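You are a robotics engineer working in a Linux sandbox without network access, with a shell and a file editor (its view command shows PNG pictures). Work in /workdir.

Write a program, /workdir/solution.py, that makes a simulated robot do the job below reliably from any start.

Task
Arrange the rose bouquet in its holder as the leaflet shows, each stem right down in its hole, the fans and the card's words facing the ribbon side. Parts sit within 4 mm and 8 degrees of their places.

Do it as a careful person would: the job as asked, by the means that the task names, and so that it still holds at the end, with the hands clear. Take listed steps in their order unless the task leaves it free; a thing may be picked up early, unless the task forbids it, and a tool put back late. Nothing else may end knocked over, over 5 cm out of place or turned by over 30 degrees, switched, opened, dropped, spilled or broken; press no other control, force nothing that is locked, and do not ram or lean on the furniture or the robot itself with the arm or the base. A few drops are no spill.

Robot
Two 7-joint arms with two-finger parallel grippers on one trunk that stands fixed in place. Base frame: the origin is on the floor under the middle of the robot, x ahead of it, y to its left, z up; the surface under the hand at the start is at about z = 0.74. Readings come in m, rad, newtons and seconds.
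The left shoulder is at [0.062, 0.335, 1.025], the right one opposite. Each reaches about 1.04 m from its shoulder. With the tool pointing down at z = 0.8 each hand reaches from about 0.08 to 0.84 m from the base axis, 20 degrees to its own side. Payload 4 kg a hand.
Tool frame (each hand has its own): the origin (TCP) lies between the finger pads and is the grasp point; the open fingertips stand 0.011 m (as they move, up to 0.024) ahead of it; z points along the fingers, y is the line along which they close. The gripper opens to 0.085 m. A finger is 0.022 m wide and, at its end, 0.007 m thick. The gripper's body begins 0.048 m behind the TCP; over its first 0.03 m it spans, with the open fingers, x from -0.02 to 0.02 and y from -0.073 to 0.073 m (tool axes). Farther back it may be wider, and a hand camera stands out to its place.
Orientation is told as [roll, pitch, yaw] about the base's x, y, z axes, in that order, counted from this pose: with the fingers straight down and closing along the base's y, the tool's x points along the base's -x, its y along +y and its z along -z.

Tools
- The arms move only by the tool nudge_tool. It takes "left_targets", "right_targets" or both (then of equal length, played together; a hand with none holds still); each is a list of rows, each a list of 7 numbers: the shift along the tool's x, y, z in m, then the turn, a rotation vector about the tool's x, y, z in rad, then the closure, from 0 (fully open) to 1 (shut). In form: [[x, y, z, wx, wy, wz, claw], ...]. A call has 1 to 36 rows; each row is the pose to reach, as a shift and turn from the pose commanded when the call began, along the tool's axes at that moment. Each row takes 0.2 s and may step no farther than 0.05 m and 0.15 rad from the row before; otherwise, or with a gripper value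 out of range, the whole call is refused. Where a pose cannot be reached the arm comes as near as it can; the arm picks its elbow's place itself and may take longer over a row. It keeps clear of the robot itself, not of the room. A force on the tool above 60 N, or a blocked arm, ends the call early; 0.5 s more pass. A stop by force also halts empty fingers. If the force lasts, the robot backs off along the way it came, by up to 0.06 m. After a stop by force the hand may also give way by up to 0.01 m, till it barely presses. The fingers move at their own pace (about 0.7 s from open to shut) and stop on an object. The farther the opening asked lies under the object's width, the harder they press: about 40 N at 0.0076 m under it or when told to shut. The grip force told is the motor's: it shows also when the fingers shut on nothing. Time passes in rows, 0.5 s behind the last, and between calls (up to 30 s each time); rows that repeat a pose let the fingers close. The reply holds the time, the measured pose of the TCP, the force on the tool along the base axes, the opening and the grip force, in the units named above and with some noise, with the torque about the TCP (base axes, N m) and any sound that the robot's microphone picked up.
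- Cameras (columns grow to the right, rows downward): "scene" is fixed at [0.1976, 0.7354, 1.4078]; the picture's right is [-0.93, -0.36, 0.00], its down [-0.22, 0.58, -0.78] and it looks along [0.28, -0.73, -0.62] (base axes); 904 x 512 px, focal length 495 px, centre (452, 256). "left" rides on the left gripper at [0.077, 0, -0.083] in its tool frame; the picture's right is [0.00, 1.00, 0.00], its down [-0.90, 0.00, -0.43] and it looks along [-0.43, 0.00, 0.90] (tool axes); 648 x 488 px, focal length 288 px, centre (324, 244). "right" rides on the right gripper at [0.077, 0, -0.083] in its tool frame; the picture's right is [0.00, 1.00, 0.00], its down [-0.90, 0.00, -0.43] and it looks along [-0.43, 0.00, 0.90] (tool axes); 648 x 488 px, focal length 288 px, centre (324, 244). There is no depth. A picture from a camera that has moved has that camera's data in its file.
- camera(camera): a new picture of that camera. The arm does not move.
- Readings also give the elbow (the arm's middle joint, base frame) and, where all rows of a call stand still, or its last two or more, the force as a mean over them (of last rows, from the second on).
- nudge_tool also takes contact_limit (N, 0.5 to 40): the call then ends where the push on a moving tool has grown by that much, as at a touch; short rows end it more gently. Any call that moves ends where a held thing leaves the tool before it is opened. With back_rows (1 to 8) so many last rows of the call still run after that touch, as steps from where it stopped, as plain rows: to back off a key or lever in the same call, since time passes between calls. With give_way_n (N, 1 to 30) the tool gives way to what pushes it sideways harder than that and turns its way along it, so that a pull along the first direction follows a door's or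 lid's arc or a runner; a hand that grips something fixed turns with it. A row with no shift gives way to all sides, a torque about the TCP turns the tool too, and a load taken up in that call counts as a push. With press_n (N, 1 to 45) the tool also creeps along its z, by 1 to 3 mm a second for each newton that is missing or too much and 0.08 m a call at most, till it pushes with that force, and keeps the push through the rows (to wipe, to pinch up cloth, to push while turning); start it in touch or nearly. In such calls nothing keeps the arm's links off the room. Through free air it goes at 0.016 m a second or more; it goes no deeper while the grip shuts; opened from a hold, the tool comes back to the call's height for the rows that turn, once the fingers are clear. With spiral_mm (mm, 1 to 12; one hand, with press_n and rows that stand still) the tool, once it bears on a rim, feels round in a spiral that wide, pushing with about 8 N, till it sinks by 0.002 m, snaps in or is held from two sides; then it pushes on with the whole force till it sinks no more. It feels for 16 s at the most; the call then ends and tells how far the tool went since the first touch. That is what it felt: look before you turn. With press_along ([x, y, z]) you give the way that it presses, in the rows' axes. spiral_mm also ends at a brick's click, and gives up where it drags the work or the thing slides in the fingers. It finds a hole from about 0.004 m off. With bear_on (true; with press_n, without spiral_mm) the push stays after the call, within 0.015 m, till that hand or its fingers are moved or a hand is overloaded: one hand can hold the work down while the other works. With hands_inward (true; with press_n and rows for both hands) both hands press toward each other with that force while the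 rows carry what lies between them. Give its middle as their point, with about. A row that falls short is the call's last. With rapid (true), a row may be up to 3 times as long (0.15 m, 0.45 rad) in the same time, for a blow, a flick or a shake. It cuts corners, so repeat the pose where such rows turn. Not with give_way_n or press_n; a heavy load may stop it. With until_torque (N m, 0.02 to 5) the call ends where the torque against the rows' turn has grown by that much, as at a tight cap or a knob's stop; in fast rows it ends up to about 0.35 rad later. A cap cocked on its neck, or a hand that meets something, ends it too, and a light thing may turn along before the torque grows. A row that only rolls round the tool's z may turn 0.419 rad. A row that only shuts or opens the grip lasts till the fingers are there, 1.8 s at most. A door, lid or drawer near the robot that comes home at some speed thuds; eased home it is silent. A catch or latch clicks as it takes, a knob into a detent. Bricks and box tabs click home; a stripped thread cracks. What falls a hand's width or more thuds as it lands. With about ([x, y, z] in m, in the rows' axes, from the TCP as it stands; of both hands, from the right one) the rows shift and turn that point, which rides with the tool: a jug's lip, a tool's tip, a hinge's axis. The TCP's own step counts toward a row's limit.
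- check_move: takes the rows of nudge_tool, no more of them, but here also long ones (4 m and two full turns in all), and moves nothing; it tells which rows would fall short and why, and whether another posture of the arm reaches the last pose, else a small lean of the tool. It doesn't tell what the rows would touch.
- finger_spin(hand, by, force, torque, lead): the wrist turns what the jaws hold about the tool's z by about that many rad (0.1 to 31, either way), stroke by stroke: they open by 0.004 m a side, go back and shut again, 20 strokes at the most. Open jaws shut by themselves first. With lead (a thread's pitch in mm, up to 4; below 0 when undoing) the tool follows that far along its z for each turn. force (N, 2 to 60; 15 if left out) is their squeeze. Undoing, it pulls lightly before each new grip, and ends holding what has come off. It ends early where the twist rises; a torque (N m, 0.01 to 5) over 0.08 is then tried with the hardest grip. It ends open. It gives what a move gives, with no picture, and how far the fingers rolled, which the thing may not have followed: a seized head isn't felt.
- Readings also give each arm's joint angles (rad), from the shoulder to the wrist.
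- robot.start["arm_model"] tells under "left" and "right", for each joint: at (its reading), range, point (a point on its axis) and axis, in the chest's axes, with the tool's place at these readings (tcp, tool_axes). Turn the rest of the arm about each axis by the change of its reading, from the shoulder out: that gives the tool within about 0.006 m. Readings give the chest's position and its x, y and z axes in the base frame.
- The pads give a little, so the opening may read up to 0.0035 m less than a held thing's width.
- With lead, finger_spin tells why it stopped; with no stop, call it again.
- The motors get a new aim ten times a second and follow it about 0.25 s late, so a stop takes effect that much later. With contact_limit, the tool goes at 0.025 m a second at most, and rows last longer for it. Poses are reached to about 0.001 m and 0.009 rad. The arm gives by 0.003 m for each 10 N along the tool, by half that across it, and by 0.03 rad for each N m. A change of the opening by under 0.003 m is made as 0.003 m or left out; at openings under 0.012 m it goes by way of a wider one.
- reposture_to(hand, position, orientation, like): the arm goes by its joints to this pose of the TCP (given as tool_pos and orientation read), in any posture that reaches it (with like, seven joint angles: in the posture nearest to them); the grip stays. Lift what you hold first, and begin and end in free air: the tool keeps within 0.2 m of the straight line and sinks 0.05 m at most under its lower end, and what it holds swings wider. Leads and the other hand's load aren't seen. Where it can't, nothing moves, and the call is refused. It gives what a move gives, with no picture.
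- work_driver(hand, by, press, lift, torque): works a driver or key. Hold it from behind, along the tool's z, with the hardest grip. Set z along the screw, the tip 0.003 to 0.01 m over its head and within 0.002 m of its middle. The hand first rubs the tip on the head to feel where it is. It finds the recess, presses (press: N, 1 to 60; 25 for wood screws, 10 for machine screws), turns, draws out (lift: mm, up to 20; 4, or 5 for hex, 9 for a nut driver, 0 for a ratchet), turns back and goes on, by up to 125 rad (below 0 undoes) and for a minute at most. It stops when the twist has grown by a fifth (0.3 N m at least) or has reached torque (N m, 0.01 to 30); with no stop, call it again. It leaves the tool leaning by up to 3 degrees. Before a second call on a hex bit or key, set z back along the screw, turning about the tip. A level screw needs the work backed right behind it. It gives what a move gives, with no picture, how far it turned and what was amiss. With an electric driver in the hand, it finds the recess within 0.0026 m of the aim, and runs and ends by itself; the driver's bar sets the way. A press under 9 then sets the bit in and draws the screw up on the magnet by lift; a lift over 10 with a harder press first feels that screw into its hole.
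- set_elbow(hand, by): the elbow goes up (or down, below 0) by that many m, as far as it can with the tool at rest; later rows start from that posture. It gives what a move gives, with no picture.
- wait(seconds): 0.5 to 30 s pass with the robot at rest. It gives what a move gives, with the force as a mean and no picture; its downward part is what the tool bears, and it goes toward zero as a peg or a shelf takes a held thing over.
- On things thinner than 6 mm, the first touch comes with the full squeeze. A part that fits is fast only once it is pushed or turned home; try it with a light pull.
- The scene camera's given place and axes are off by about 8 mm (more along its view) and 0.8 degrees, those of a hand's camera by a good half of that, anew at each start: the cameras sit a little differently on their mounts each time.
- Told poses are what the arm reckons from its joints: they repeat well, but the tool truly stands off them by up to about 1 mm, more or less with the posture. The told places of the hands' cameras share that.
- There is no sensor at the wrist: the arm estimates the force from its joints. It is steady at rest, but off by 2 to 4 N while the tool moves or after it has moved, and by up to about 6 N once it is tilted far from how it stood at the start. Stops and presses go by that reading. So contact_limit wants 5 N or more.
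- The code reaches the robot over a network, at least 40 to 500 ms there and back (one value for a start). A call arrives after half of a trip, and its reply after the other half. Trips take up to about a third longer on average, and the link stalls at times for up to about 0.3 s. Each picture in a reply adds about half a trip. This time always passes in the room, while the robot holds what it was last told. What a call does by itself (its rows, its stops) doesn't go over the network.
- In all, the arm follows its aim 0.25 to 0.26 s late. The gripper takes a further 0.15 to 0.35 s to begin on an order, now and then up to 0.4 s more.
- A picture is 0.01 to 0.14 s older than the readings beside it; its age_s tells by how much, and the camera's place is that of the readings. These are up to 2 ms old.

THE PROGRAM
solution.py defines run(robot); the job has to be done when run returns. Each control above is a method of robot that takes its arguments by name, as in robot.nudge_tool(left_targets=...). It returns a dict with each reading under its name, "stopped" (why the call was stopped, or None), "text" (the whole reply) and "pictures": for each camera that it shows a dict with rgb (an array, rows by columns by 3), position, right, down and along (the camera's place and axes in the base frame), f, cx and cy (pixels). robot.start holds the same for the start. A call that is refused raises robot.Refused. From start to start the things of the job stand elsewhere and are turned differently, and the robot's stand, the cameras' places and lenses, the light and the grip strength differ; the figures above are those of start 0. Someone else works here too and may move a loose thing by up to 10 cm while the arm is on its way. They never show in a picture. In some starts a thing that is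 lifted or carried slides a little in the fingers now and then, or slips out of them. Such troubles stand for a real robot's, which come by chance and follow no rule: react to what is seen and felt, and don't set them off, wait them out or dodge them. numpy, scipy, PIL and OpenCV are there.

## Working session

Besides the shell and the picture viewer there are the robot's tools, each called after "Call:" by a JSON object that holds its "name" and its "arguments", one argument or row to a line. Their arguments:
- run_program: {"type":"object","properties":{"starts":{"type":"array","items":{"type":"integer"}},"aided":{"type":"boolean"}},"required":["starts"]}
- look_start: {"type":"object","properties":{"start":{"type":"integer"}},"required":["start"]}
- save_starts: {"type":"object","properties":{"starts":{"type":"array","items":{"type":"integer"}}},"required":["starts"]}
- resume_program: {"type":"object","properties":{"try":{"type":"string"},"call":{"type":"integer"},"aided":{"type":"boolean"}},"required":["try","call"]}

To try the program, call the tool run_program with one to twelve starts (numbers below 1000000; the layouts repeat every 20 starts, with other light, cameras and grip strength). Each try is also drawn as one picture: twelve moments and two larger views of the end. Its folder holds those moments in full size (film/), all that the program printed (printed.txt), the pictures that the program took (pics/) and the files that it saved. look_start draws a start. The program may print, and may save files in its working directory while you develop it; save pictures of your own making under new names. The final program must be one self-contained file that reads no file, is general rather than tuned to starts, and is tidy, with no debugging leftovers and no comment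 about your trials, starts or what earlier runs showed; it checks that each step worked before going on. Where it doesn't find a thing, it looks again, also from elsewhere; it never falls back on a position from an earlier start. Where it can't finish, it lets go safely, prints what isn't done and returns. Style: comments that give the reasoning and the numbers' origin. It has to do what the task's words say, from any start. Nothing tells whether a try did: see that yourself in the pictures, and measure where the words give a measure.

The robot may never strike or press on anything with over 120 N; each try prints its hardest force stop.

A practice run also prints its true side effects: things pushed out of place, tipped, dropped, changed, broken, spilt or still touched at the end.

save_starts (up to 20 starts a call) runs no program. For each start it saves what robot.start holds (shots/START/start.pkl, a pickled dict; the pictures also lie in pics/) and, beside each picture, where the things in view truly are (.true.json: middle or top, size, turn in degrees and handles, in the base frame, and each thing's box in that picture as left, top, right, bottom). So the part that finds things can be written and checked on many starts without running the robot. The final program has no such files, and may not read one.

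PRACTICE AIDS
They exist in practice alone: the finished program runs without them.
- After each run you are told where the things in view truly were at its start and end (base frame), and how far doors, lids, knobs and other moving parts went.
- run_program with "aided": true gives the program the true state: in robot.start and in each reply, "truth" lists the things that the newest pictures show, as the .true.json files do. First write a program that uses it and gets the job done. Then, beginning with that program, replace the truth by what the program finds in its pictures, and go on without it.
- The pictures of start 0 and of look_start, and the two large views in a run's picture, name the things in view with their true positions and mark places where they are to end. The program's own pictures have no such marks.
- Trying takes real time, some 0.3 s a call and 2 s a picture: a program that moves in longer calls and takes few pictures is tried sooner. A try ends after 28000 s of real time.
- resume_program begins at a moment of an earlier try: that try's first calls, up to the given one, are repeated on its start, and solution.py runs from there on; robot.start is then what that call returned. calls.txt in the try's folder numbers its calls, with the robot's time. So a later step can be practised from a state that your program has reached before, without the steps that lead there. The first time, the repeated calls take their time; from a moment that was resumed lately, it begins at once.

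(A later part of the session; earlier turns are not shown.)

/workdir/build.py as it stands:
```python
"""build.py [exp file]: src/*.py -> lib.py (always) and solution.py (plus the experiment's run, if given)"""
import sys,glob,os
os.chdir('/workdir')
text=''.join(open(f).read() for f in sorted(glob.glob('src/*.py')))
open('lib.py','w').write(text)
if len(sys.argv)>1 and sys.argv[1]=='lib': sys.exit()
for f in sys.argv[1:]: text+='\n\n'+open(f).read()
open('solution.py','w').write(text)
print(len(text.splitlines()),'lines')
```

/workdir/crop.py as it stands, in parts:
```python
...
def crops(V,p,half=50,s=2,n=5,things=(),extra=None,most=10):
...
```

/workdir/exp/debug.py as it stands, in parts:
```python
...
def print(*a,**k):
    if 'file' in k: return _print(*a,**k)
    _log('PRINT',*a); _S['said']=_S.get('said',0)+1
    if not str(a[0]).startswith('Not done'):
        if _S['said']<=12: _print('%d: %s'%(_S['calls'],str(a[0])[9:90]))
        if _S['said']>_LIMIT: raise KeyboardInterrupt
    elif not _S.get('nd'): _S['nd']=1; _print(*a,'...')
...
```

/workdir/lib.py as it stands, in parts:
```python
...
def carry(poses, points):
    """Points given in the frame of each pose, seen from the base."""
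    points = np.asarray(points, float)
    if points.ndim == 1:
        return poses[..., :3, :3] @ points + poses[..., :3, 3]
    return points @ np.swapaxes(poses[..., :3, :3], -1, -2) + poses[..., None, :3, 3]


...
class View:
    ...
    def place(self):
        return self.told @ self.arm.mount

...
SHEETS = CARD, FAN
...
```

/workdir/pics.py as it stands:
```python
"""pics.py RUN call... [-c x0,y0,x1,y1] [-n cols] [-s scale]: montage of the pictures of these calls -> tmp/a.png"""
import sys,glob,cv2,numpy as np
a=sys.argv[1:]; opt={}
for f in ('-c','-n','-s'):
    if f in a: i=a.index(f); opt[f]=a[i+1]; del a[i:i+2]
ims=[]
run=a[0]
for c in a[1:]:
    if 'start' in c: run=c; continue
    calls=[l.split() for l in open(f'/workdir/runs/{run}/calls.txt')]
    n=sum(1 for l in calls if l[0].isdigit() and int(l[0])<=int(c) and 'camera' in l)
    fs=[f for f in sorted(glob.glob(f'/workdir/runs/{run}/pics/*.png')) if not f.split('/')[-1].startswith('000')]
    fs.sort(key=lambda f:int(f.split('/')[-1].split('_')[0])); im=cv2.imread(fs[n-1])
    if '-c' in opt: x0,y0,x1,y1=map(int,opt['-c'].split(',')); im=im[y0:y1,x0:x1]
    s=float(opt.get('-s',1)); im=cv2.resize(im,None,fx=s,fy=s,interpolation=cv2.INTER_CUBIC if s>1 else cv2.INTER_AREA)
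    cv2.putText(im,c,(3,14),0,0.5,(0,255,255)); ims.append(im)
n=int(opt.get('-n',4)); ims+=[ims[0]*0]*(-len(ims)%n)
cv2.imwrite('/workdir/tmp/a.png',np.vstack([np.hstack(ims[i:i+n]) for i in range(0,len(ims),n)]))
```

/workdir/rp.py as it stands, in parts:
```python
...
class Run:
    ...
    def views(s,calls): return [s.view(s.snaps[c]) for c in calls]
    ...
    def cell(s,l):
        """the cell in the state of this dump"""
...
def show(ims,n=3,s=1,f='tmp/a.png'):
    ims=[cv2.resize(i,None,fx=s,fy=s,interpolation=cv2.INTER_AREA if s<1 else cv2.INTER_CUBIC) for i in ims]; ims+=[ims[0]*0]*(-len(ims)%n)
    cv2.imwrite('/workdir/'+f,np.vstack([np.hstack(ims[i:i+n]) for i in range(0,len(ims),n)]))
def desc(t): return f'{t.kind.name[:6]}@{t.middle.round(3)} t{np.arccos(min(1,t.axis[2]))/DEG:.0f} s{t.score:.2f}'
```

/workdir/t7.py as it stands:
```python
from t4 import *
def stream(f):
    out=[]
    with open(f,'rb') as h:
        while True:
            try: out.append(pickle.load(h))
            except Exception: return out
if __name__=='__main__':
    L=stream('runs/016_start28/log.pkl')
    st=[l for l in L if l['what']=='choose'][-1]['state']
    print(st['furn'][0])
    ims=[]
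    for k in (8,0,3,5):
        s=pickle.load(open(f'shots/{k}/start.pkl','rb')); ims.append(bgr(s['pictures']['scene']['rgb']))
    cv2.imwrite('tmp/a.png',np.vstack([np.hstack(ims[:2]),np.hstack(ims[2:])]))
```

```bash
cd /workdir && cat src/f_scene.py; cat tr.sh; cat exp/debug.py
```

```text
# ----------------------------------------------------------------------------------------------
# What is known to be where
# ----------------------------------------------------------------------------------------------

SHOULDERS = Solid.box((-0.3, 0.14), (-0.42, 0.42), (0.5, 1.1))
# Until the table has been seen, all of it is taken as occupied up to the height of the fans, and
# its far side up to that of the leaflet; beyond that come the walls.
UNSEEN = [Solid.box((0.15, 1.5), (-1.5, 1.5), (0.5, TABLE)), Solid.box((0.2, 1.1), (-0.7, 0.7), (TABLE, 0.97)),
          Solid.box((0.7, 1.1), (-0.7, 0.7), (TABLE, 1.02)), Solid.box((1.02, 1.5), (-1.5, 1.5), (0.5, 2.5)),
          Solid.box((-0.5, 1.5), (-1.5, -0.63), (0.5, 2.5))]


class Scene:
    def __init__(self):
        self.table = self.leaflet = self.rack = self.holder = None
        self.slots = arrangement()
        self.loose = []        # the parts that are neither in their slots nor in a hand
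        self.stands = []

    def parts(self):
        return self.loose + [slot.part for slot in self.slots if slot.part]

    def open_slots(self):
        return [slot for slot in self.slots if not slot.part]

    def next_slots(self, kind=None):
        """The open slots of the earliest step, or of the earliest that needs this kind of part."""
        slots = [slot for slot in self.open_slots() if kind in (None, slot.kind)]
        return [slot for slot in slots if slot.step == slots[0].step]

    def open_holes(self):
        return [slot for slot in self.open_slots() if slot.depth and (not slot.foam or slot.foam.part)]

    def solids(self, *without):
        if not self.holder:
            return [SHOULDERS] + UNSEEN
        things = [self.table, self.leaflet, self.rack, self.holder] + self.parts()
        return [SHOULDERS] + self.stands + [solid for thing in things if thing not in without for solid in thing.solids()]

    def base(self, slot):
        return self.rack if slot.in_rack else self.holder

    def missing(self):
        """How many parts of each kind are neither in their slots nor surely known to lie somewhere."""
        return (collections.Counter(slot.kind for slot in self.open_slots())
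                - collections.Counter(part.kind for part in self.loose if part.certain))

    def goal(self, slot):
        """The pose of the slot's part when it is right down."""
        return self.base(slot).place @ pose(slot.mouth - slot.depth * Z)

    def heads(self, without=None):
        return [part.middle for part in self.loose if part.kind in ROSES and part.certain and part is not without]

    def find_furniture(self, views):
        """Finds the table, the leaflet, the rack and the holder, or follows them if they are known."""
        survey = Survey(views)
        table = self.table or survey.find_table()
        survey.confine(table)
        leaflet = survey.find_leaflet()
        if self.holder:
            self.leaflet = leaflet if leaflet.score > 0.3 else self.leaflet
            survey.explain_leaflet(self.leaflet)
            self.follow(survey, self.rack)
            self.follow(survey, self.holder)
            return
        survey.explain_leaflet(leaflet)
        rack, holder = survey.find_rack(), survey.find_holder()
        for kind, thing in zip((TABLE_TOP, LEAFLET, RACK, HOLDER), (table, leaflet, rack, holder)):
            if not thing or thing.score < 0.2:
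                raise Setback(f"the {kind.name} is not to be seen")
        self.table, self.leaflet, self.rack, self.holder = table, leaflet, rack, holder

    def survey(self, views):
        survey = Survey(views, firm=self.solids(*[part for part in self.parts() if part.kind not in STRIPS]))
        survey.confine(self.table)
        survey.explain_leaflet(self.leaflet)
        return survey

    # ---- the holder and the rack

    def put(self, base, place):
        """Takes note that the holder or the rack stands here, with all that stands in it."""
        floor = base.solids()[-1]
        for part in self.parts():
            if part.standing and floor.distance(np.r_[part.place[:2, 3], TABLE]) < 0.015:
                part.place = place @ inverse(base.place) @ part.place
        base.place = place

    def looks(self, base):
        """The holder is taken as one thing with the strips in it, and with the roses, which hide much of it."""
        filled = [slot for slot in self.slots if slot.part and base is self.holder]
        edges = lattice(np.linspace(-0.1, 0.1, 9), [-0.019, 0.019], 0)
        marks = [Mark("green", 0.5, slot.mouth + edges) for slot in filled if slot.kind in STRIPS]
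        for kind in ROSES:
            heads = [carry(inverse(base.place) @ slot.part.place, kind.marks[0].points[::3]) for slot in filled if slot.kind is kind]
            marks += [Mark(kind.marks[0].colour, 0.3 * len(heads), np.vstack(heads))] if heads else []
        return replace(base.kind, marks=base.kind.marks + marks)

    def follow(self, survey, base):
        """Looks whether the holder or the rack fits the pictures much better somewhere else, and returns whether it does."""
        looks, place = self.looks(base), base.place
        steps, yaw = np.arange(-0.12, 0.125, 0.012), np.arctan2(place[1, 0], place[0, 0])
        here = survey.refine(looks, place, [0.002, 0.002, 0], [0, 0, 0.01])
        if here.score > 0.25 and length(here.middle - base.middle) < 0.005:
            return False
        found = survey.find_level(looks, place[:3, 3] + lattice(steps, steps, 0), yaw + np.arange(-42, 43, 6) * DEG, 4)
        corners = lattice([-0.1, 0.1], [-0.07, 0.07], 0)
        moved = found.score > max(0.25, survey.agreement(looks.marks, place) + 0.15) and \
            length(carry(found.place, corners) - carry(place, corners)).max() > 0.005
        if moved:
            self.put(base, found.place)
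        return moved

    def parking(self, kind):
        """The holes of the rack that have nothing near them, as slots for a part of this kind."""
        others = [solid for other in self.loose for solid in other.solids()]
        rooms = clearance(carry(self.rack.place, RACK_HOLES)[:, None] + np.outer([0.03, 0.06, 0.1], Z), others)
        return [Slot(0, f"{kind.name} in the rack", kind, hole + RACK_DEPTH * Z, RACK_DEPTH, in_rack=True) for hole in RACK_HOLES[rooms > 0.03]]

    def measure_holes(self, survey):
        """Sets the holder by its sockets or other holes, and each open hole by its dark dot. Returns the slots that were seen."""
        self.put(self.holder, survey.refine(self.looks(self.holder), self.holder.place, [0.002, 0.002, 0], [0, 0, 0.01]).place)
        dots, found = [dark_dots(view) for view in survey.views], {}
        for slot in self.open_holes():
            mouth = carry(self.holder.place, slot.mouth)
            spots = [view.on_level(pixels, mouth[2]) for view, pixels in zip(survey.views, dots) if len(pixels)]
            spots = np.reshape([some[np.argmin(length(some - mouth))] for some in spots], (-1, 3))
            spots = spots[length(spots - mouth) < 0.006]
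            if len(spots):
                agreeing = length(spots - np.median(spots, 0)) < 0.0015
                if agreeing.any():
                    found[slot] = spots[agreeing].mean(0)
        sockets = [spot for slot, spot in found.items() if slot.kind is FAN]
        if len(sockets) == 2:
            axes = frame(Z, sockets[1] - sockets[0])
            self.put(self.holder, pose(np.mean(sockets, 0) - axes @ SOCKETS.mean(0), axes))
        elif found:
            shifts = [spot - carry(self.holder.place, slot.mouth) for slot, spot in found.items()]
            self.put(self.holder, shifted(self.holder.place, np.median(shifts, 0)))
        for slot, spot in found.items():
            slot.mouth = carry(inverse(self.holder.place), spot)
        return list(found)

    def fills(self, part, slot):
        """Whether the part is in this slot, by the task's measures. A flower may lean by the play in its hole."""
        off = inverse(self.goal(slot)) @ part.place
        facing = (off @ spun(np.array(part.kind.turns)))[:, 0, 0].max()
        return (part.kind is slot.kind and (part.standing or not slot.depth) and length(off[:3, 3]) < 0.004
                and off[2, 2] > np.cos(12 * DEG) and (facing > np.cos(8 * DEG) or part.kind not in SHEETS + STRIPS))

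    def check_slot(self, survey, slot, seen):
        """Whether the slot's part is to be seen in its place, or None if it is hidden."""
        part = slot.part
        if part.kind in STRIPS:
            holes = [other for other in self.slots if other.foam is slot]
            return any(hole.part for hole in holes) or sum(hole in seen for hole in holes) >= 2
        own = survey.of(part, self.solids(part))
        facing = [abs(unit(view.eye - part.middle) @ part.place[:3, 1]) for view in own.views]
        if not own.views or part.kind in SHEETS and max(facing) < 0.3:
            return None
        fit = own.refit(part)
        if fit.score < 0.1 or part.kind is CARD and own.words_in_front(fit.place) < -0.01:
            return False
        part.place = fit.place
        return True

    # ---- the loose parts

    def still_there(self, part, view):
        """Whether a picture from close by shows anything but bare wood where the part is thought to be.
        Its colour can't be asked for: the hand's shadow may turn it black."""
        return Survey([view]).rate(part.kind.marks[:1], 1, part.place[None])[0] > -0.45

    def take_stock(self, survey, wanted, kinds=None):
        """Fits the wanted ones of the loose parts anew, and seeks those that are missing or in doubt: all,
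        or those of these kinds. Each part that is settled is taken out of the evidence for the next."""
        holes = survey.holes() if any(slot.kind in STRIPS for slot in self.open_slots()) else None
        survey.explain(self.holder.solids()[:-1 if self.slots[2].part else None], HOLDER.colours)
        for part in self.parts():
            if part.certain and part not in wanted:
                survey.explain(part.solids(), part.kind.colours, 1)
        for part in sorted(wanted, key=lambda part: (not part.standing, part.kind in ROSES, -part.score)):
            own = survey.of(part, self.solids(part))
            if len(own.views) > 1 and part.kind in STRIPS:
                part.score = 0
            elif len(own.views) > 1:
                fit = own.refit(part, self.heads(part))
                if fit.certain:
                    part.place, part.score = fit.place, fit.score
                elif fit.score < 0.1 or not part.standing:      # one in a hole may just show poorly
                    part.score = fit.score
            if part.certain:
                survey.explain(part.solids(), part.kind.colours, 0)
        missing = collections.Counter(kind for kind in self.missing().elements() if not kinds or kind in kinds)
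        if missing:
            self.seek(survey, missing, holes)
        for part in self.loose:
            if part.kind is CARD and survey.words_in_front(part.place) < 0:
                part.place = part.place @ spun(np.pi)
        for slot in self.open_slots():
            slot.part = next((part for part in self.loose if part.certain and self.fills(part, slot)), None)
            self.loose = [part for part in self.loose if part is not slot.part]

    def seek(self, survey, missing, foam_holes):
        """The large things come first, since they could pass for the small ones and not the other way round."""
        holes = np.vstack([carry(self.rack.place, RACK_HOLES)] + [self.goal(slot)[:3, 3] for slot in self.open_holes()])

        def take(part, faint=False):
            """Lists a find in place of the nearest doubted part of its kind. A faint one is listed as in doubt."""
            own = part and survey.of(part, [])
            if not part or len(own.views) < 2:
                return False
            part.score = own.verdict(part.kind, part.kind.marks, part.place)
            old = min((old for old in self.loose if old.kind is part.kind and not old.certain),
                      key=lambda old: length(old.middle - part.middle), default=None)
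            if part.certain or faint and not old and part.score > part.kind.sure / 2:
                part.laid = old.laid if old else 0
                self.loose = [other for other in self.loose if other is not old] + [part]
                missing[part.kind] -= 1
                survey.explain(part.solids(), part.kind.colours, 2 if part.standing or part.kind in SHEETS else 0)
                survey.firm += part.solids() if part.kind in STRIPS else []
                if part.kind is FAN and part.standing:
                    self.stands.append(FAN_STAND.at(part.place))
            return part.certain

        for kind in STRIPS[::-1]:
            if missing[kind] > 0:
                known = [solid for part in self.parts() if part.kind in STRIPS and part.certain for solid in part.solids()]
                take(survey.find_upright_strip(kind, foam_holes[clearance(foam_holes[:, None], known) > 0.006]))
        for kind in STRIPS[::-1]:
            if missing[kind] > 0:
                take(survey.find_toppled_strip(kind, [part.place for part in self.loose if part.kind is kind]))
        for kind in [FAN] * missing[FAN] + [CARD] * missing[CARD]:
            upright = survey.find_fan() if kind is FAN else survey.find_card(holes)
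            # One that lies is sought only when the roses are known, some of which could pass for it.
            plain = upright and upright.score > 0.75 or any(missing[other] > 0 for other in ROSES)
            take(upright if plain else survey.best_of([upright] + [survey.find_fallen(kind, roll) for roll in (0, np.pi / 2)]))
        draft = survey.draft()
        heads = [head for kind in ROSES if missing[kind] > 0 for head in draft.find_heads(kind, missing[kind], holes)]
        middles = np.reshape(self.heads() + [head.middle for head in heads], (-1, 3))
        for rose in heads:
            if rose.standing:
                take(rose)
        for rose in survey.find_stems([head for head in heads if not head.standing], middles):
            take(rose, faint=True)
        for _ in range(missing[EUCALYPTUS]):
            take(survey.find_sprig(holes, middles))
#!/bin/bash
# tr.sh RUN from to : trace lines between two call numbers
awk -v a=$2 -v b=$3 '{ if ($1 ~ /^[0-9]+$/) c=$1; if (c>=a && c<=b) print }' runs/$1/trace.txt | sed 's/   */ /g' | grep -v repos | sed "s/stopped in row/STOP/; s/(.* hand): the force on the tool changed.*//" | cut -c1-${4:-170}
# ---- debugging hooks (never part of the final program)
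import os,pickle,time,traceback
np.set_printoptions(precision=4,suppress=True,linewidth=200)
_T=open('trace.txt','w',buffering=1); _S={'pics':0,'truth':[],'calls':0,'t':0,'depth':0}; _L=open('log.pkl','wb')
def _log(*a): print('%4d %6.1f'%(_S['calls'],_S['t']),' '*_S['depth'],*a,file=_T)
def _dump(**k): pickle.dump(k,_L); _L.flush()
def _sl(g): return round(np.arctan2(-g.place[0,2],-g.place[2,2])/DEG)
def _state(sc):
    f=lambda t: t and (t.kind.name,t.place.copy(),t.score,t.standing,t.laid)
    return dict(furn=[f(t) for t in (sc.table,sc.leaflet,sc.rack,sc.holder)],loose=[f(t) for t in sc.loose],slots=[(s.mouth.copy(),f(s.part)) for s in sc.slots],stands=[s.place for s in sc.stands])
def _err(t,place=None):
    place=t.place if place is None else place
    nm=t.kind.name.split(); key={'holder':'holder','rose':'rose','strip':nm[0],'card':'card','sprig':'euc','fan':'fan'}[nm[-1]]
    c=carry(place,{'holder':0.035}.get(key,-t.kind.size/2 if nm[-1]=='strip' else t.kind.size/2)*Z)
    tr=min([x for x in _S['truth'] if key in x['name']],key=lambda x:length(c-x['centre']),default=None)
    tl=np.arccos(min(1,place[2,2]))/DEG
    return f"{t.kind.name[:5]}@{c.round(3)} t{tl:.0f} s{t.score:.2f}"+(f" err{((c-tr['centre'])*1000).round(1)} tt{tr.get('tilt')}" if tr and length(c-tr['centre'])<0.2 else '')
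def _wrap(cls,name,before=None,after=None):
    f=getattr(cls,name)
    def g(*a,**k):
        t0=time.process_time()
        if before: _log('>',name,before(*a,**k)); _S['depth']+=1
        try: r=f(*a,**k)
        except Setback as e: _log('! SETBACK',name,e); raise
        finally: _S['depth']-=bool(before)
        if after: _log('<',name,after(r,*a,**k),'[%.1fs]'%(time.process_time()-t0))
        return r
    setattr(cls,name,g)
class _Robot:
    def __init__(s,r): s._r=r; s.start=r.start; s.Refused=r.Refused
    def __getattr__(s,n):
        f=getattr(s._r,n)
        def g(**k):
            r=f(**k); _S['calls']+=1; _S['t']=r.get('t',_S['t'])
            if _S['calls']>2900: raise KeyboardInterrupt
            if n=='camera':
                _S['pics']+=1; _S['last']=r['pictures'][k['camera']]
                for t in r.get('truth') or []:
                    _S['truth']=[o for o in _S['truth'] if not (o['name']==t['name'] and length(np.subtract(o['centre'],t['centre']))<0.02) and o['n']>_S['pics']-24]+[dict(t,n=_S['pics'])]
            return r
        return g
_call=Arm.call
def _c(self,name,**k):
    w=self.width; r=_call(self,name,**k)
    if r or 'contact_limit' in k or abs(w-self.width)>0.0015 or name!='nudge_tool':
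        _log('  ',self.side[0],name[:5],k.get('contact_limit',''),self.tool[:3,3],'F',self.read('wrist_force').round(1),'w%.1f g%.0f'%(self.width*1e3,self.read('grasp_force')),(r or '')[:70].replace('the force on the tool changed by as much as','TOUCH'))
    return r
Arm.call=_c
_snap=Cell.snap
def _s(self,arm):
    v=_snap(self,arm); v.n=_S['pics']; v.call=_S['calls']
    _dump(what='snap',n=v.n,call=v.call,side=arm.side,pic={k:x for k,x in _S['last'].items() if k!='rgb'},parts=[(s.place,s.half,s.is_round) for s in v.robot_parts],mount=arm.mount,cast=arm.cast,truth=_S['truth'],tools={a.side:a.tool for a in (self.left,self.right)},q={a.side:a.angles for a in (self.left,self.right)})
    return v
Cell.snap=_s
def _b(self,survey,wanted,*a):
    _dump(what='stock',call=_S['calls'],views=[v.n for v in survey.views],state=_state(self),wanted=[self.loose.index(p) for p in wanted]); self._old={p:p.place for p in self.loose}
    return f'pics {[v.call for v in survey.views]}'
_wrap(Scene,'take_stock',_b,lambda r,self,survey,wanted,*a:f'{len(self.loose)} loose'+''.join('\n'+' '*20+('' if p in self._old else 'NEW ')+_err(p) for p in self.loose if p not in self._old or p.place is not self._old[p] or not p.certain))
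def _b2(self,survey,base):
    _dump(what='holder',call=_S['calls'],views=[v.n for v in survey.views],state=_state(self)); return f'pics {[v.call for v in survey.views]}'
_wrap(Scene,'follow',None,lambda r,self,survey,base:f'{base.kind.name} moved {r} {survey.agreement(self.looks(base).marks,base.place):.2f} '+_b2(self,survey,base))
_wrap(Scene,'measure_holes',None,lambda r,self,*a:_err(self.holder)+' '+' '.join(f'{self.slots.index(s)}:{((s.mouth-n.mouth)[:2]*1e3).round(1)}' for s,n in zip(self.slots,arrangement()) if s in r))
_wrap(Scene,'still_there',None,lambda r,self,part,view:f'{r} {Survey([view]).rate(part.kind.marks[:1],1,part.place[None])[0]:.2f} {_err(part)}')
def _b3(self,parts,slots,*a):
    _dump(what='choose',call=_S['calls'],state=_state(self.scene),parts=[self.scene.loose.index(p) for p in parts],failures=list(self.failures)); return len(parts)
_wrap(Planner,'choose',_b3,lambda p,*a:p and f"{p.arm.side} {_err(p.part)} slant {_sl(p.grip)} w{p.grip.width} cost {p.cost:.1f} -> {p.slot.name if p.slot else 'LAY'}")
_wrap(Hands,'pick',lambda self,p:f'{p.part.kind.name} {p.pick.tool[:3,3]}')
def _g(r,self,arm,*a):
    d=arm.grip.place@arm.hold
    return f"tip {(d[:3,3]*1e3).round(1)} tilt {(d[:2,2]/DEG).round(1)} "+_err(arm.load,arm.tool@arm.hold)
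_wrap(Hands,'gauge_stem',lambda *a:'',_g); _wrap(Hands,'gauge_strip',None,_g)
def _fh(r,self,kind,grip):
    _dump(what='gauge',call=_S['calls'],views=[v.n for v in self.views],told=[v.told for v in self.views],kind=kind.name,hold=inverse(grip.place),grip=grip.place,found=r.place); return f'{r.score:.2f} pics {[v.call for v in self.views]}'
_wrap(Survey,'find_held',None,_fh)
_wrap(Planner,'seats',None,None)
def _sb(self,arm,slot,v):
    return f"{slot.name} goal {self.scene.goal(slot)[:3,3]}"
_wrap(Hands,'seat',_sb)
_wrap(Hands,'let_go',lambda self,arm,v:f"off {((arm.tool-v.tool)[:3,3]*1e3).round(1)} mm")
_wrap(Hands,'lay_down',lambda *a:'',lambda r,*a:_err(r))
_route=Arm.route
def _r(self,goal,solids):
    w=_route(self,goal,solids)
    if w is None: _log('NO ROUTE',self.side); _dump(what='route',call=_S['calls'],side=self.side,q=self.angles,goal=goal,solids=[(s.place,s.half,s.is_round) for s in solids],width=self.width,load=self.load and self.load.kind.name,hold=self.hold)
    return w
Arm.route=_r
_wrap(Job,'inspect',lambda self,arm,slot,*a:arm.side)
_wrap(Job,'look_closely',lambda self,arm,p:arm.side+' '+_err(p))
_wrap(Job,'survey_table',lambda *a:'')
_tn=Job.take_note
def _t(self,f):
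    if not isinstance(f,Setback): traceback.print_exception(f,file=_T); _print(''.join(traceback.format_exception(f))[-400:])
    return _tn(self,f)
Job.take_note=_t
_print=print
def print(*a,**k):
    if 'file' in k: return _print(*a,**k)
    _log('PRINT',*a); _S['said']=_S.get('said',0)+1
    if not str(a[0]).startswith('Not done'):
        if _S['said']<=12: _print('%d: %s'%(_S['calls'],str(a[0])[9:90]))
        if _S['said']>_LIMIT: raise KeyboardInterrupt
    elif not _S.get('nd'): _S['nd']=1; _print(*a,'...')
_LIMIT=14
_run=run
def run(robot):
    t0=time.time()
    try: _run(_Robot(robot))
    except KeyboardInterrupt: _print('ABORTED')
    except Exception: traceback.print_exc(file=_T); _print(traceback.format_exc()[-700:])
    _print('real',round(time.time()-t0),'cpu',round(time.process_time()),'pics',_S['pics'])
```

```bash
cd /workdir && sed -n 253,340p src/e_survey.py; ./tr.sh 026_start130 1999 2140 200
```

```text
            starts.append(places[np.argmax(ratings)])
            ratings[STEM_AXES[:, :, 2] @ starts[-1][:3, 2] > np.cos(11 * DEG)] = -np.inf
        fits = [self.refine(kind, place, 0.002, 0.04) for place in starts]
        places = np.array([fit.place for fit in fits])
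        merits = self.rate(kind.marks, 0.7, places) - self.oddness(kind, places, heads)
        return fits[np.argmax(merits)], merits.max()

    def slide(self, thing):
        """The best pose along the thing's own axis, with either end first."""
        flips = [thing.place, thing.place @ pose(thing.kind.size * Z, turn(np.pi * X))]
        places = np.vstack([flip @ pose(np.outer(np.arange(-0.09, 0.09, 0.003), Z)) for flip in flips])
        return places[np.argmax(self.rate(thing.kind.marks, 1.5, places))]

    def refit(self, thing, heads=()):
        """A part that is known roughly, fitted anew."""
        kind = thing.kind
        if thing.standing:
            return self.stood(replace(thing, place=pose(thing.place[:3, 3], frame(Z, thing.place[:3, 0]))), thing.place[None, :3, 3])
        fit = self.refine(kind, thing.place, 0.003, 0.04)
        if kind in ROSES:
            return self.pointing(fit, kind.marks[1:3], heads, [thing.place])[0]
        return self.best_of([fit, self.refine(kind, self.slide(fit), 0.002, 0.02)]) if kind is EUCALYPTUS else fit

    # ---- the single things; each finder returns its best guess, and the score tells how good it is

    def find_table(self):
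        spots = lattice(np.arange(0.1, 0.42, 0.01), np.arange(-1, -0.55, 0.01), TABLE)
        return self.find_level(TABLE_TOP, spots, np.arange(-6, 7, 2) * DEG, 4)

    def find_leaflet(self):
        spots = lattice(np.arange(0.45, 0.9, 0.012), np.arange(-0.3, 0.3, 0.03), TABLE)
        return self.find_level(LEAFLET, spots, np.arange(-40, 41, 4) * DEG, 4)

    def find_rack(self):
        spots = lattice(np.arange(0.3, 0.7, 0.009), np.arange(-0.52, -0.05, 0.02), TABLE)
        rack = self.find_level(RACK, spots, np.arange(-24, 25, 4) * DEG, 3)
        return replace(rack, place=self.by_empty_holes(rack.place))

    def by_empty_holes(self, rack):
        """The rack's pose, shifted so that its holes meet the dark dots on the level of its rails."""
        spots = np.vstack([view.on_level(dark_dots(view), BOARD + RACK_DEPTH) for view in self.views])
        offsets = ((carry(inverse(rack), spots)[:, None] - RACK_HOLES) * [1, 1, 0]).reshape(-1, 3)
        offsets = offsets[(np.abs(offsets) < [0.006, 0.02, 1]).all(1)]
        alike = max(length(offsets[:, None] - offsets) < 0.002, key=sum, default=[])
        return rack @ pose(offsets[alike].mean(0)) if sum(alike) >= 3 else rack

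    def find_holder(self):
        spots = self.peaks("crimson", TABLE + 0.02, 22, 0.03, 10)
        spots = (spots[:, None] * [1, 1, 0] + lattice([-0.01, 0.01], [-0.01, 0.01], TABLE)).reshape(-1, 3)
        return self.find_level(HOLDER, spots, np.arange(0, 360, 6) * DEG, 4)

    def find_card(self, holes):
        """The card, standing in one of these holes. It may lean by the play in its hole."""
        leans = [0 * Z] + [0.045 * heading(azimuth) for azimuth in np.arange(6) * np.pi / 3]
        axes = (turn(leans)[:, None] @ turn(np.outer(np.arange(-180, 0, 10) * DEG, Z))).reshape(-1, 3, 3)
        places = pose(holes[:, None], axes)
        ratings = np.array([self.rate(CARD.marks, 2, row) for row in places])
        return self.best_of([replace(self.refine(CARD, places[n, np.argmax(ratings[n])], 0, [0.02, 0.02, 0.08], about=0 * Z), standing=True)
                             for n in np.argsort(ratings.max(1))[-4:]])

    def find_fan(self):
        """A fan that stands. Both its sides look alike; the one toward the robot is taken as its front."""
        spots = self.peaks("crimson", BOARD + 0.16, 3, 0.009, 300)
        found = self.find_level(FAN, spots - 0.16 * Z, np.arange(-180, 0, 10) * DEG, 2.5, 16)
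        return found and replace(self.refine(FAN, found.place, [0.002, 0.002, 0], 0.03), standing=True)

    def find_fallen(self, kind, roll):
        """The card or a fan, lying on the table or across other things, with its sheet rolled by about this
        angle from the level. The sheet tells where it is, and a finer search for its gold which way it points."""
        def laid(middle, axes, marks, blur):
            places = pose(middle - axes @ kind.middle, axes @ turn(roll * Z))
            places = places[places[:, 2, 3] > TABLE - 0.012]
            return places[np.argmax(self.rate(marks, blur, places))]

        sheet, *gold = kind.marks
        spots = self.peaks(sheet.colour, np.arange(0.743, 0.86, 0.009), 3, 0.015, 14)
        fits = [self.refine(kind, laid(spot, FALLEN_AXES[::13], kind.marks, 3), 0.008, 0.08) for spot in spots]
        fits = sorted(fits, key=lambda fit: -self.rate([sheet], 1, fit.place[None])[0])[:5]
        marks = [sheet] + [replace(mark, weight=3 * mark.weight) for mark in gold]
        fits += [self.refine(kind, laid(fit.middle, FALLEN_AXES, marks, 1.5), 0.002, 0.02, marks) for fit in fits]
        fits = [self.refine(kind, fit.place, 0.002, 0.03, marks) for fit in fits]
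        # Much that is white or red could pass for the sheet, but has no gold in the right place.
        return self.best_of([fit for fit in fits if self.agreement(gold, fit.place) > 0.25], marks)

    def find_heads(self, kind, count, holes):
        """Rose heads of a colour. Each one is taken out of the evidence before the next is sought."""
        colour = kind.marks[0].colour
        ball = [Mark(colour, 1, sphere(40) * 0.0165 + kind.middle), Mark(colour, 0.3, sphere(8) * 0.007 + kind.middle)]
1999 3254.7 r wait [ 0.5476 -0.3103 1.0924] F [ 0.1 -1.8 1. ] w0.0 g27 
1999 3254.7 PRINT Setback: the fan is no longer in the right hand
2000 3255.9 r wait [ 0.5476 -0.3103 1.0924] F [ 0.2 -1.8 1.3] w0.0 g27 
2001 3257.0 r wait [ 0.5476 -0.3103 1.0924] F [ 0.2 -1.9 1. ] w0.0 g27 
2002 3258.2 r wait [ 0.5476 -0.3103 1.0924] F [ 0.1 -1.8 1.1] w0.0 g26 
2003 3259.3 r wait [ 0.5476 -0.3103 1.0924] F [ 0. -1.7 1.1] w0.0 g27 
2003 3259.3 > survey_table 
2080 3335.2 < follow rack moved False 0.90 pics [2014, 2020, 2023, 2026, 2029, 2032, 2035, 2038, 2044, 2047, 2050, 2053, 2056, 2059, 2062, 2065, 2071, 2074, 2077, 2080] [0.1s]
2080 3335.2 < follow holder moved False 0.46 pics [2014, 2020, 2023, 2026, 2029, 2032, 2035, 2038, 2044, 2047, 2050, 2053, 2056, 2059, 2062, 2065, 2071, 2074, 2077, 2080] [0.4s]
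2080 3335.2 > take_stock pics [2014, 2020, 2023, 2026, 2029, 2032, 2035, 2038, 2044, 2047, 2050, 2053, 2056, 2059, 2062, 2065, 2071, 2074, 2077, 2080]
2080 3335.2 < take_stock 1 loose
 NEW fan@[ 0.471 -0.208 0.772] t109 s0.89 [5.0s]
2080 3335.2 > choose 1
2080 3335.2 < choose right fan@[ 0.471 -0.208 0.772] t109 s0.89 slant -180 w0.0047 cost 3.7 -> LAY [3.6s]
2080 3335.2 > look_closely right fan@[ 0.471 -0.208 0.772] t109 s0.89
2092 3360.7 < follow rack moved False 0.73 pics [2083, 2086, 2089, 2092] [0.0s]
2092 3360.7 > take_stock pics [2083, 2086, 2089, 2092]
2092 3360.7 < take_stock 1 loose
 fan@[ 0.47 -0.206 0.776] t112 s0.91 [0.1s]
2092 3360.7 > choose 1
2092 3360.7 < choose right fan@[ 0.47 -0.206 0.776] t112 s0.91 slant -180 w0.0047 cost 3.7 -> LAY [2.4s]
2092 3360.7 > pick fan [ 0.5018 -0.257 0.8271]
2093 3365.4 r nudge [ 0.5227 -0.2409 0.9281] F [ 1.3 -1.8 -0.1] w16.0 g0 
2099 3373.1 < still_there True 0.36 fan@[ 0.47 -0.206 0.776] t112 s0.91 [0.0s]
2100 3376.6 r nudge 6.0 [ 0.5012 -0.2564 0.8393] F [-0.4 -1.6 2.7] w16.0 g0 
2101 3378.8 r nudge 6.0 [ 0.5015 -0.2565 0.8277] F [-1.1 -2.3 1.9] w16.0 g0 
2103 3381.5 r nudge [ 0.5018 -0.2567 0.8268] F [-1.7 -2.4 2. ] w0.0 g26 
2104 3382.6 r wait [ 0.5018 -0.2567 0.8267] F [-1.7 -2.4 1.7] w0.0 g27 
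2105 3383.8 r wait [ 0.5018 -0.2567 0.8267] F [-1.7 -2.5 1.5] w0.0 g26 
2106 3384.9 r wait [ 0.5018 -0.2567 0.8267] F [-1.8 -2.6 1.9] w0.0 g27 
2107 3386.1 r wait [ 0.5018 -0.2567 0.8267] F [-1.8 -2.4 1.9] w0.0 g27 
2108 3387.7 r nudge [ 0.5018 -0.2567 0.8267] F [-1.8 -2.3 1.9] w16.0 g0 
2109 3389.7 ! SETBACK pick the fingers shut to 0 mm on the fan
2109 3389.7 PRINT Setback: the fingers shut to 0 mm on the fan
2109 3389.7 > look_closely right fan@[ 0.47 -0.206 0.776] t112 s0.00
2121 3405.0 < follow rack moved False 0.74 pics [2112, 2115, 2118, 2121] [0.0s]
2121 3405.0 > take_stock pics [2112, 2115, 2118, 2121]
2121 3405.0 < take_stock 1 loose
 fan@[ 0.47 -0.206 0.776] t112 s0.91 [0.1s]
2121 3405.0 > choose 1
2121 3405.0 < choose right fan@[ 0.47 -0.206 0.776] t112 s0.91 slant 180 w0.0047 cost 3.7 -> LAY [3.7s]
2121 3405.0 > pick fan [ 0.5023 -0.2576 0.8267]
2129 3417.0 < still_there True 0.71 fan@[ 0.47 -0.206 0.776] t112 s0.91 [0.0s]
2130 3420.7 r nudge 6.0 [ 0.5021 -0.2577 0.839 ] F [ 0.5 -1.4 0.2] w16.0 g0 
2131 3422.9 r nudge 6.0 [ 0.5022 -0.2578 0.8265] F [ 0.9 -0.9 1.6] w16.0 g0 
2133 3425.6 r nudge [ 0.5023 -0.2578 0.8267] F [ 1.2 -2.1 1.2] w0.0 g26 
2134 3426.7 r wait [ 0.5023 -0.2578 0.8267] F [ 1.1 -2.1 1.3] w0.0 g27 
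2135 3427.9 r wait [ 0.5023 -0.2578 0.8267] F [ 1.3 -2.2 1.4] w0.0 g27 
2136 3429.0 r wait [ 0.5023 -0.2578 0.8267] F [ 1.4 -2.1 1.4] w0.0 g27 
2137 3430.1 r wait [ 0.5023 -0.2578 0.8267] F [ 1.3 -2.1 1.5] w0.0 g27 
2138 3432.0 r nudge [ 0.5023 -0.2578 0.8267] F [ 1.2 -2.1 1.6] w16.0 g0 
2139 3434.2 ! SETBACK pick the fingers shut to 0 mm on the fan
2139 3434.2 PRINT Setback: the fingers shut to 0 mm on the fan
2139 3434.2 > look_closely right fan@[ 0.47 -0.206 0.776] t112 s0.00
```

```bash
cd /workdir && python3 pics.py 026_start130 2083 2086 2089 2092 2099 2129 -n 3 -s 1 && cat crop.py | head -60
```

```text
from ev import *
def crops(V,p,half=50,s=2,n=5,things=(),extra=None,most=10):
    ims=[]
    for k,v in sorted(enumerate(V),key=lambda kv:length(kv[1].eye-p)):
        if v.sees(np.array(p,float),[]) and len(ims)<most:
            u=np.round(v.project(np.array(p,float))).astype(int)
            im=draw(v,things,s) if extra is None else cv2.resize(extra(k,v),None,fx=s,fy=s)
            im=cv2.copyMakeBorder(im,*[half*s]*4,cv2.BORDER_CONSTANT); im=im[u[1]*s:(u[1]+2*half)*s,u[0]*s:(u[0]+2*half)*s].copy()
            cv2.putText(im,str(k),(2,12),0,0.45,(0,255,255)); ims.append(im)
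    return ims+[ims[0]*0]*(-len(ims)%n)
```

View /workdir/tmp/a.png

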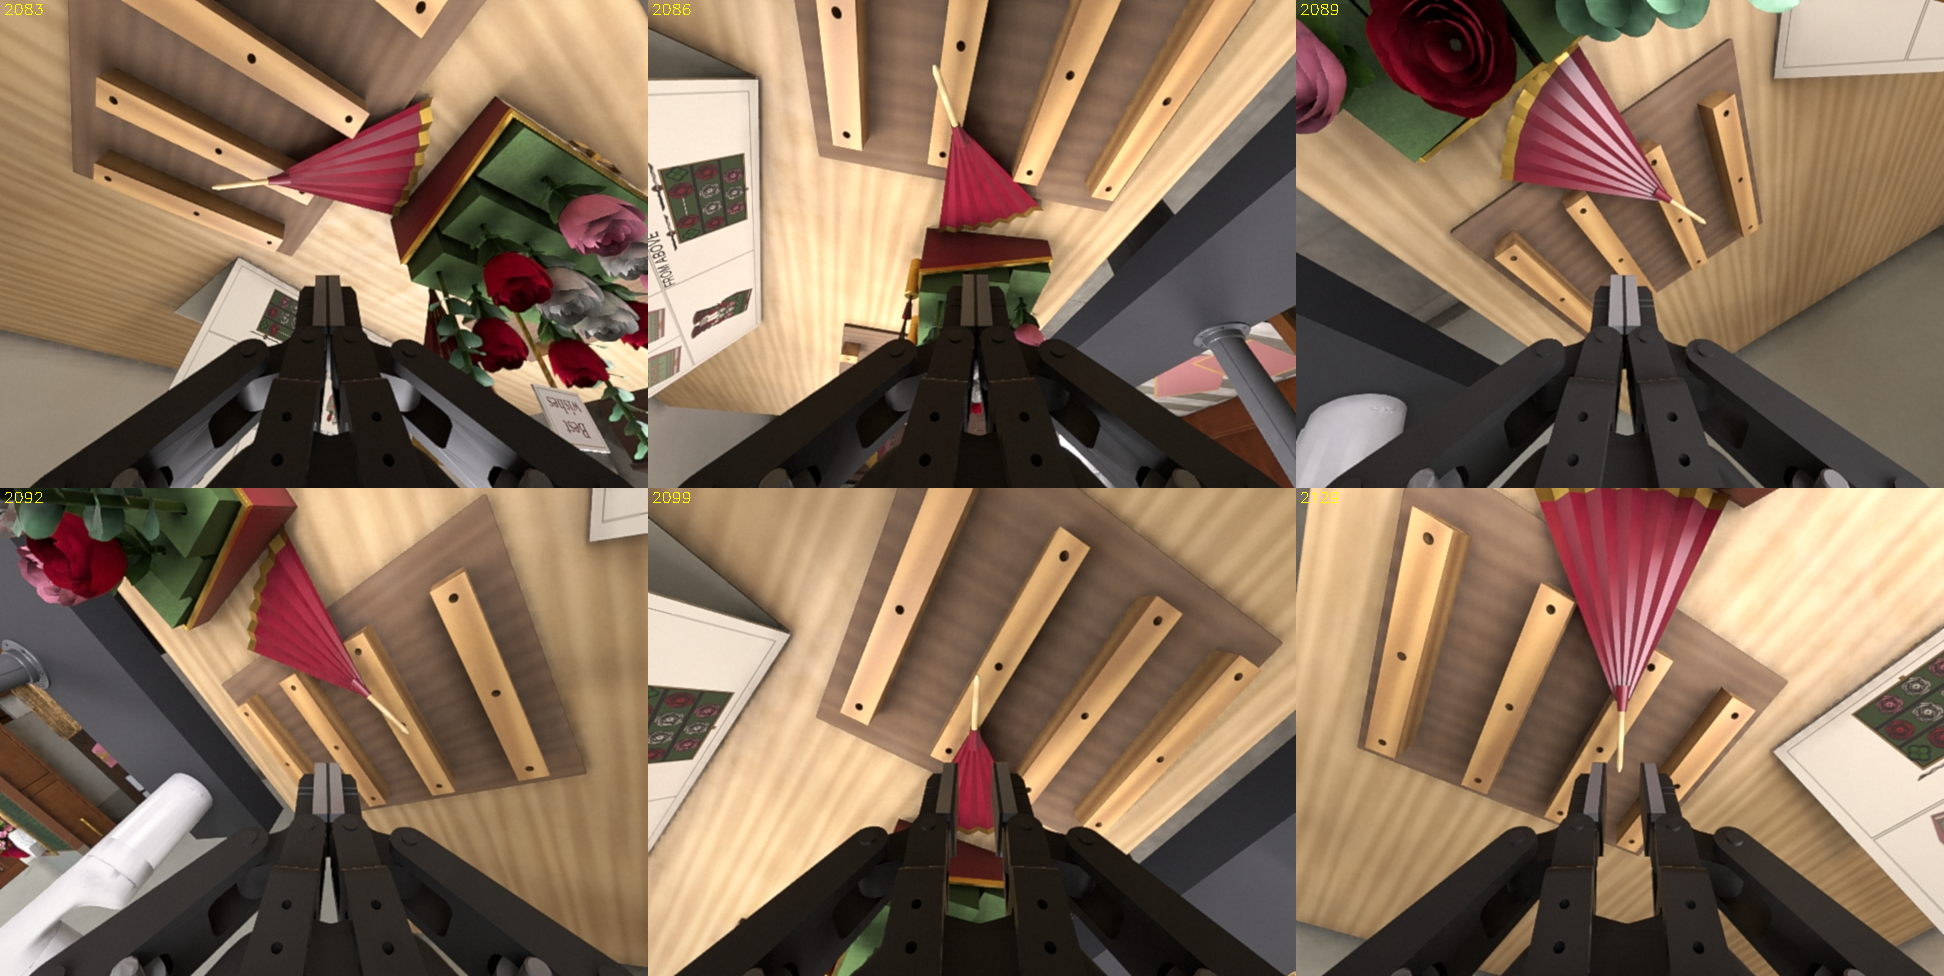

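```bash
cd /workdir && cat ev.py | head -80; cat rp.py | head -70
```

```text
from rp import *
def truth_of(views):
    T=[]
    for v in views:
        for t in v.snap['truth']:
            if not any(o['name']==t['name'] and np.abs(np.subtract(o['centre'],t['centre'])).max()<0.006 for o in T): T.append(t)
    return T
def data(n):
    if n.isdigit():
        cell,V,T=load(int(n)); return V['R']+V['L'],T
    r=Run(n); V=r.of(r.get('stock',0))
    for arm in (r.c.left,r.c.right):
        own=[v for v in V if v.arm is arm]
        if np.allclose(arm.mount,np.eye(4)): calibrate(arm,own); balance(arm,own)
    return V,truth_of(V)
def report(sc,T):
    out=[]
    for t in [sc.holder]+sc.loose:
        nm=t.kind.name.split(); key={'holder':'holder','rose':'rose','strip':nm[0],'card':'card','sprig':'euc','fan':'fan'}[nm[-1]]
        c=carry(t.place,{'holder':0.035}.get(key,-t.kind.size/2 if nm[-1]=='strip' else t.kind.size/2)*Z)
        tr=min([x for x in T if key in x['name']],key=lambda x:length(c-x['centre']),default=None)
        if tr is None or key=='fan':
            if t.score<0.7: out.append(f'{key} {t.score:.2f}')
            continue
        e=length(c-tr['centre'])*1000; dt=np.arccos(min(1,t.axis[2]))/DEG-tr['tilt']
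        if e>5 or abs(dt)>6 or t.score<0.5: out.append(f"{'**' if e>11 or abs(dt)>12 else ''}{nm[0][:3]}{tr['tilt']}:{e:.0f}/{dt:.0f}/{t.score:.2f}"+(f'@{t.middle.round(2)}'.replace(' ',',') if e>11 else ''))
    miss=collections.Counter(s.kind.name for s in sc.slots); miss.subtract(t.kind.name for t in sc.loose)
    return ' '.join(out)+(' MISSING '+str(list((+miss).elements()))+str([t['centre'] for t in T if 'rose' in t['name'] and min(length(carry(p.place,0.054*Z)-t['centre']) for p in sc.loose)>0.02]) if +miss else '')
if __name__=='__main__':
  for n in sys.argv[1:]:
    V,T=data(n); t0=time.process_time(); sc=Scene()
    try: sc.find_furniture(V); sc.take_stock(sc.survey(V),[])
    except Setback as e: print(n,e); continue
    print(n,report(sc,T),round(time.process_time()-t0),flush=True)
    pickle.dump([(t.kind.name,t.place,t.score,t.standing) for t in [sc.table,sc.leaflet,sc.rack,sc.holder]+sc.loose],open(f'tmp/found{n.split("start")[-1]}.pkl','wb'))
from t7 import *
class Run:
    def __init__(s,name):
        s.name=name; s.k=int(name.split('start')[1]); s.L=stream(f'/workdir/runs/{name}/log.pkl'); s.snaps={l['call']:l for l in s.L if l['what']=='snap'}
        s.byn={l['n']:l for l in s.snaps.values()}
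        s.files=[f for f in sorted(glob.glob(f'/workdir/runs/{name}/pics/*.png')) if not f.split('/')[-1].startswith('000')]
        s.files.sort(key=lambda f:int(f.split('/')[-1].split('_')[0]))
        s.c=Cell(FakeRobot(s.k))
        for l in s.snaps.values(): a=getattr(s.c,l['side']); a.mount,a.cast=l['mount'],l['cast']
    def view(s,l):
        v=View(dict(l['pic'],rgb=cv2.imread(s.files[l['n']-1])[...,::-1].copy()),getattr(s.c,l['side']),[Solid(*p) for p in l['parts']]); v.call=l['call']; v.n=l['n']; v.snap=l; return v
    def views(s,calls): return [s.view(s.snaps[c]) for c in calls]
    def get(s,what,call): return next(l for l in s.L if l['what']==what and l['call']>=call)
    def all(s,what): return [l for l in s.L if l['what']==what]
    def of(s,l): return [s.view(s.byn[n]) for n in l['views']]
    def cell(s,l):
        """the cell in the state of this dump"""
        st=l['state']; sc=s.c.scene=Scene(); f=lambda t: t and Thing(KINDS[t[0]],t[1].copy(),*t[2:])
        sc.table,sc.leaflet,sc.rack,sc.holder=map(f,st['furn']); sc.loose=[f(t) for t in st['loose']]; sc.stands=[Solid(p,FAN_STAND.half) for p in st['stands']]
        for slot,(m,t) in zip(sc.slots,st['slots']): slot.mouth,slot.part=m.copy(),f(t)
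        sn=s.snaps[max(c for c in s.snaps if c<=l['call'])]
        for a in (s.c.left,s.c.right): setq(a,sn['q'][a.side])
        s.truth=sn['truth']
        return s.c
def show(ims,n=3,s=1,f='tmp/a.png'):
    ims=[cv2.resize(i,None,fx=s,fy=s,interpolation=cv2.INTER_AREA if s<1 else cv2.INTER_CUBIC) for i in ims]; ims+=[ims[0]*0]*(-len(ims)%n)
    cv2.imwrite('/workdir/'+f,np.vstack([np.hstack(ims[i:i+n]) for i in range(0,len(ims),n)]))
def desc(t): return f'{t.kind.name[:6]}@{t.middle.round(3)} t{np.arccos(min(1,t.axis[2]))/DEG:.0f} s{t.score:.2f}'
```

```bash
cd /workdir && python3 build.py lib && grep -n "def draw" -A14 t7.py t*.py | head -30; cat > tmp/ov.py <<'E'
# ov.py RUN choosecall piccalls... : overlay of the loose parts as believed at that choose
import sys; sys.path.insert(0,'/workdir')
from crop import *
r=Run(sys.argv[1]); c=r.cell(r.get('choose',int(sys.argv[2]))); V=r.views([int(a) for a in sys.argv[3:]])
ims=[]
for t in c.scene.loose:
    print(desc(t),'tip',t.place[:3,3].round(4),'y',t.place[:3,1].round(2))
    if t.kind in SHEETS: ims+=crops(V,carry(t.place,0.07*Z),half=110,s=2,n=4,things=[t])
print([ (t['name'],t['centre'],t.get('tilt')) for t in r.truth if 'fan' in t['name'] or 'card' in t['name']])
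show(ims,4)
E
python3 tmp/ov.py 026_start130 2092 2083 2086 2089 2092 2099 2129
```

```text
fan@[ 0.453 -0.178  0.763] t112 s0.91 tip [ 0.5169 -0.2802  0.812 ] y [-0.21  0.31  0.93]
[('card pick', [0.461, 0.001, 0.874], 2)]
```

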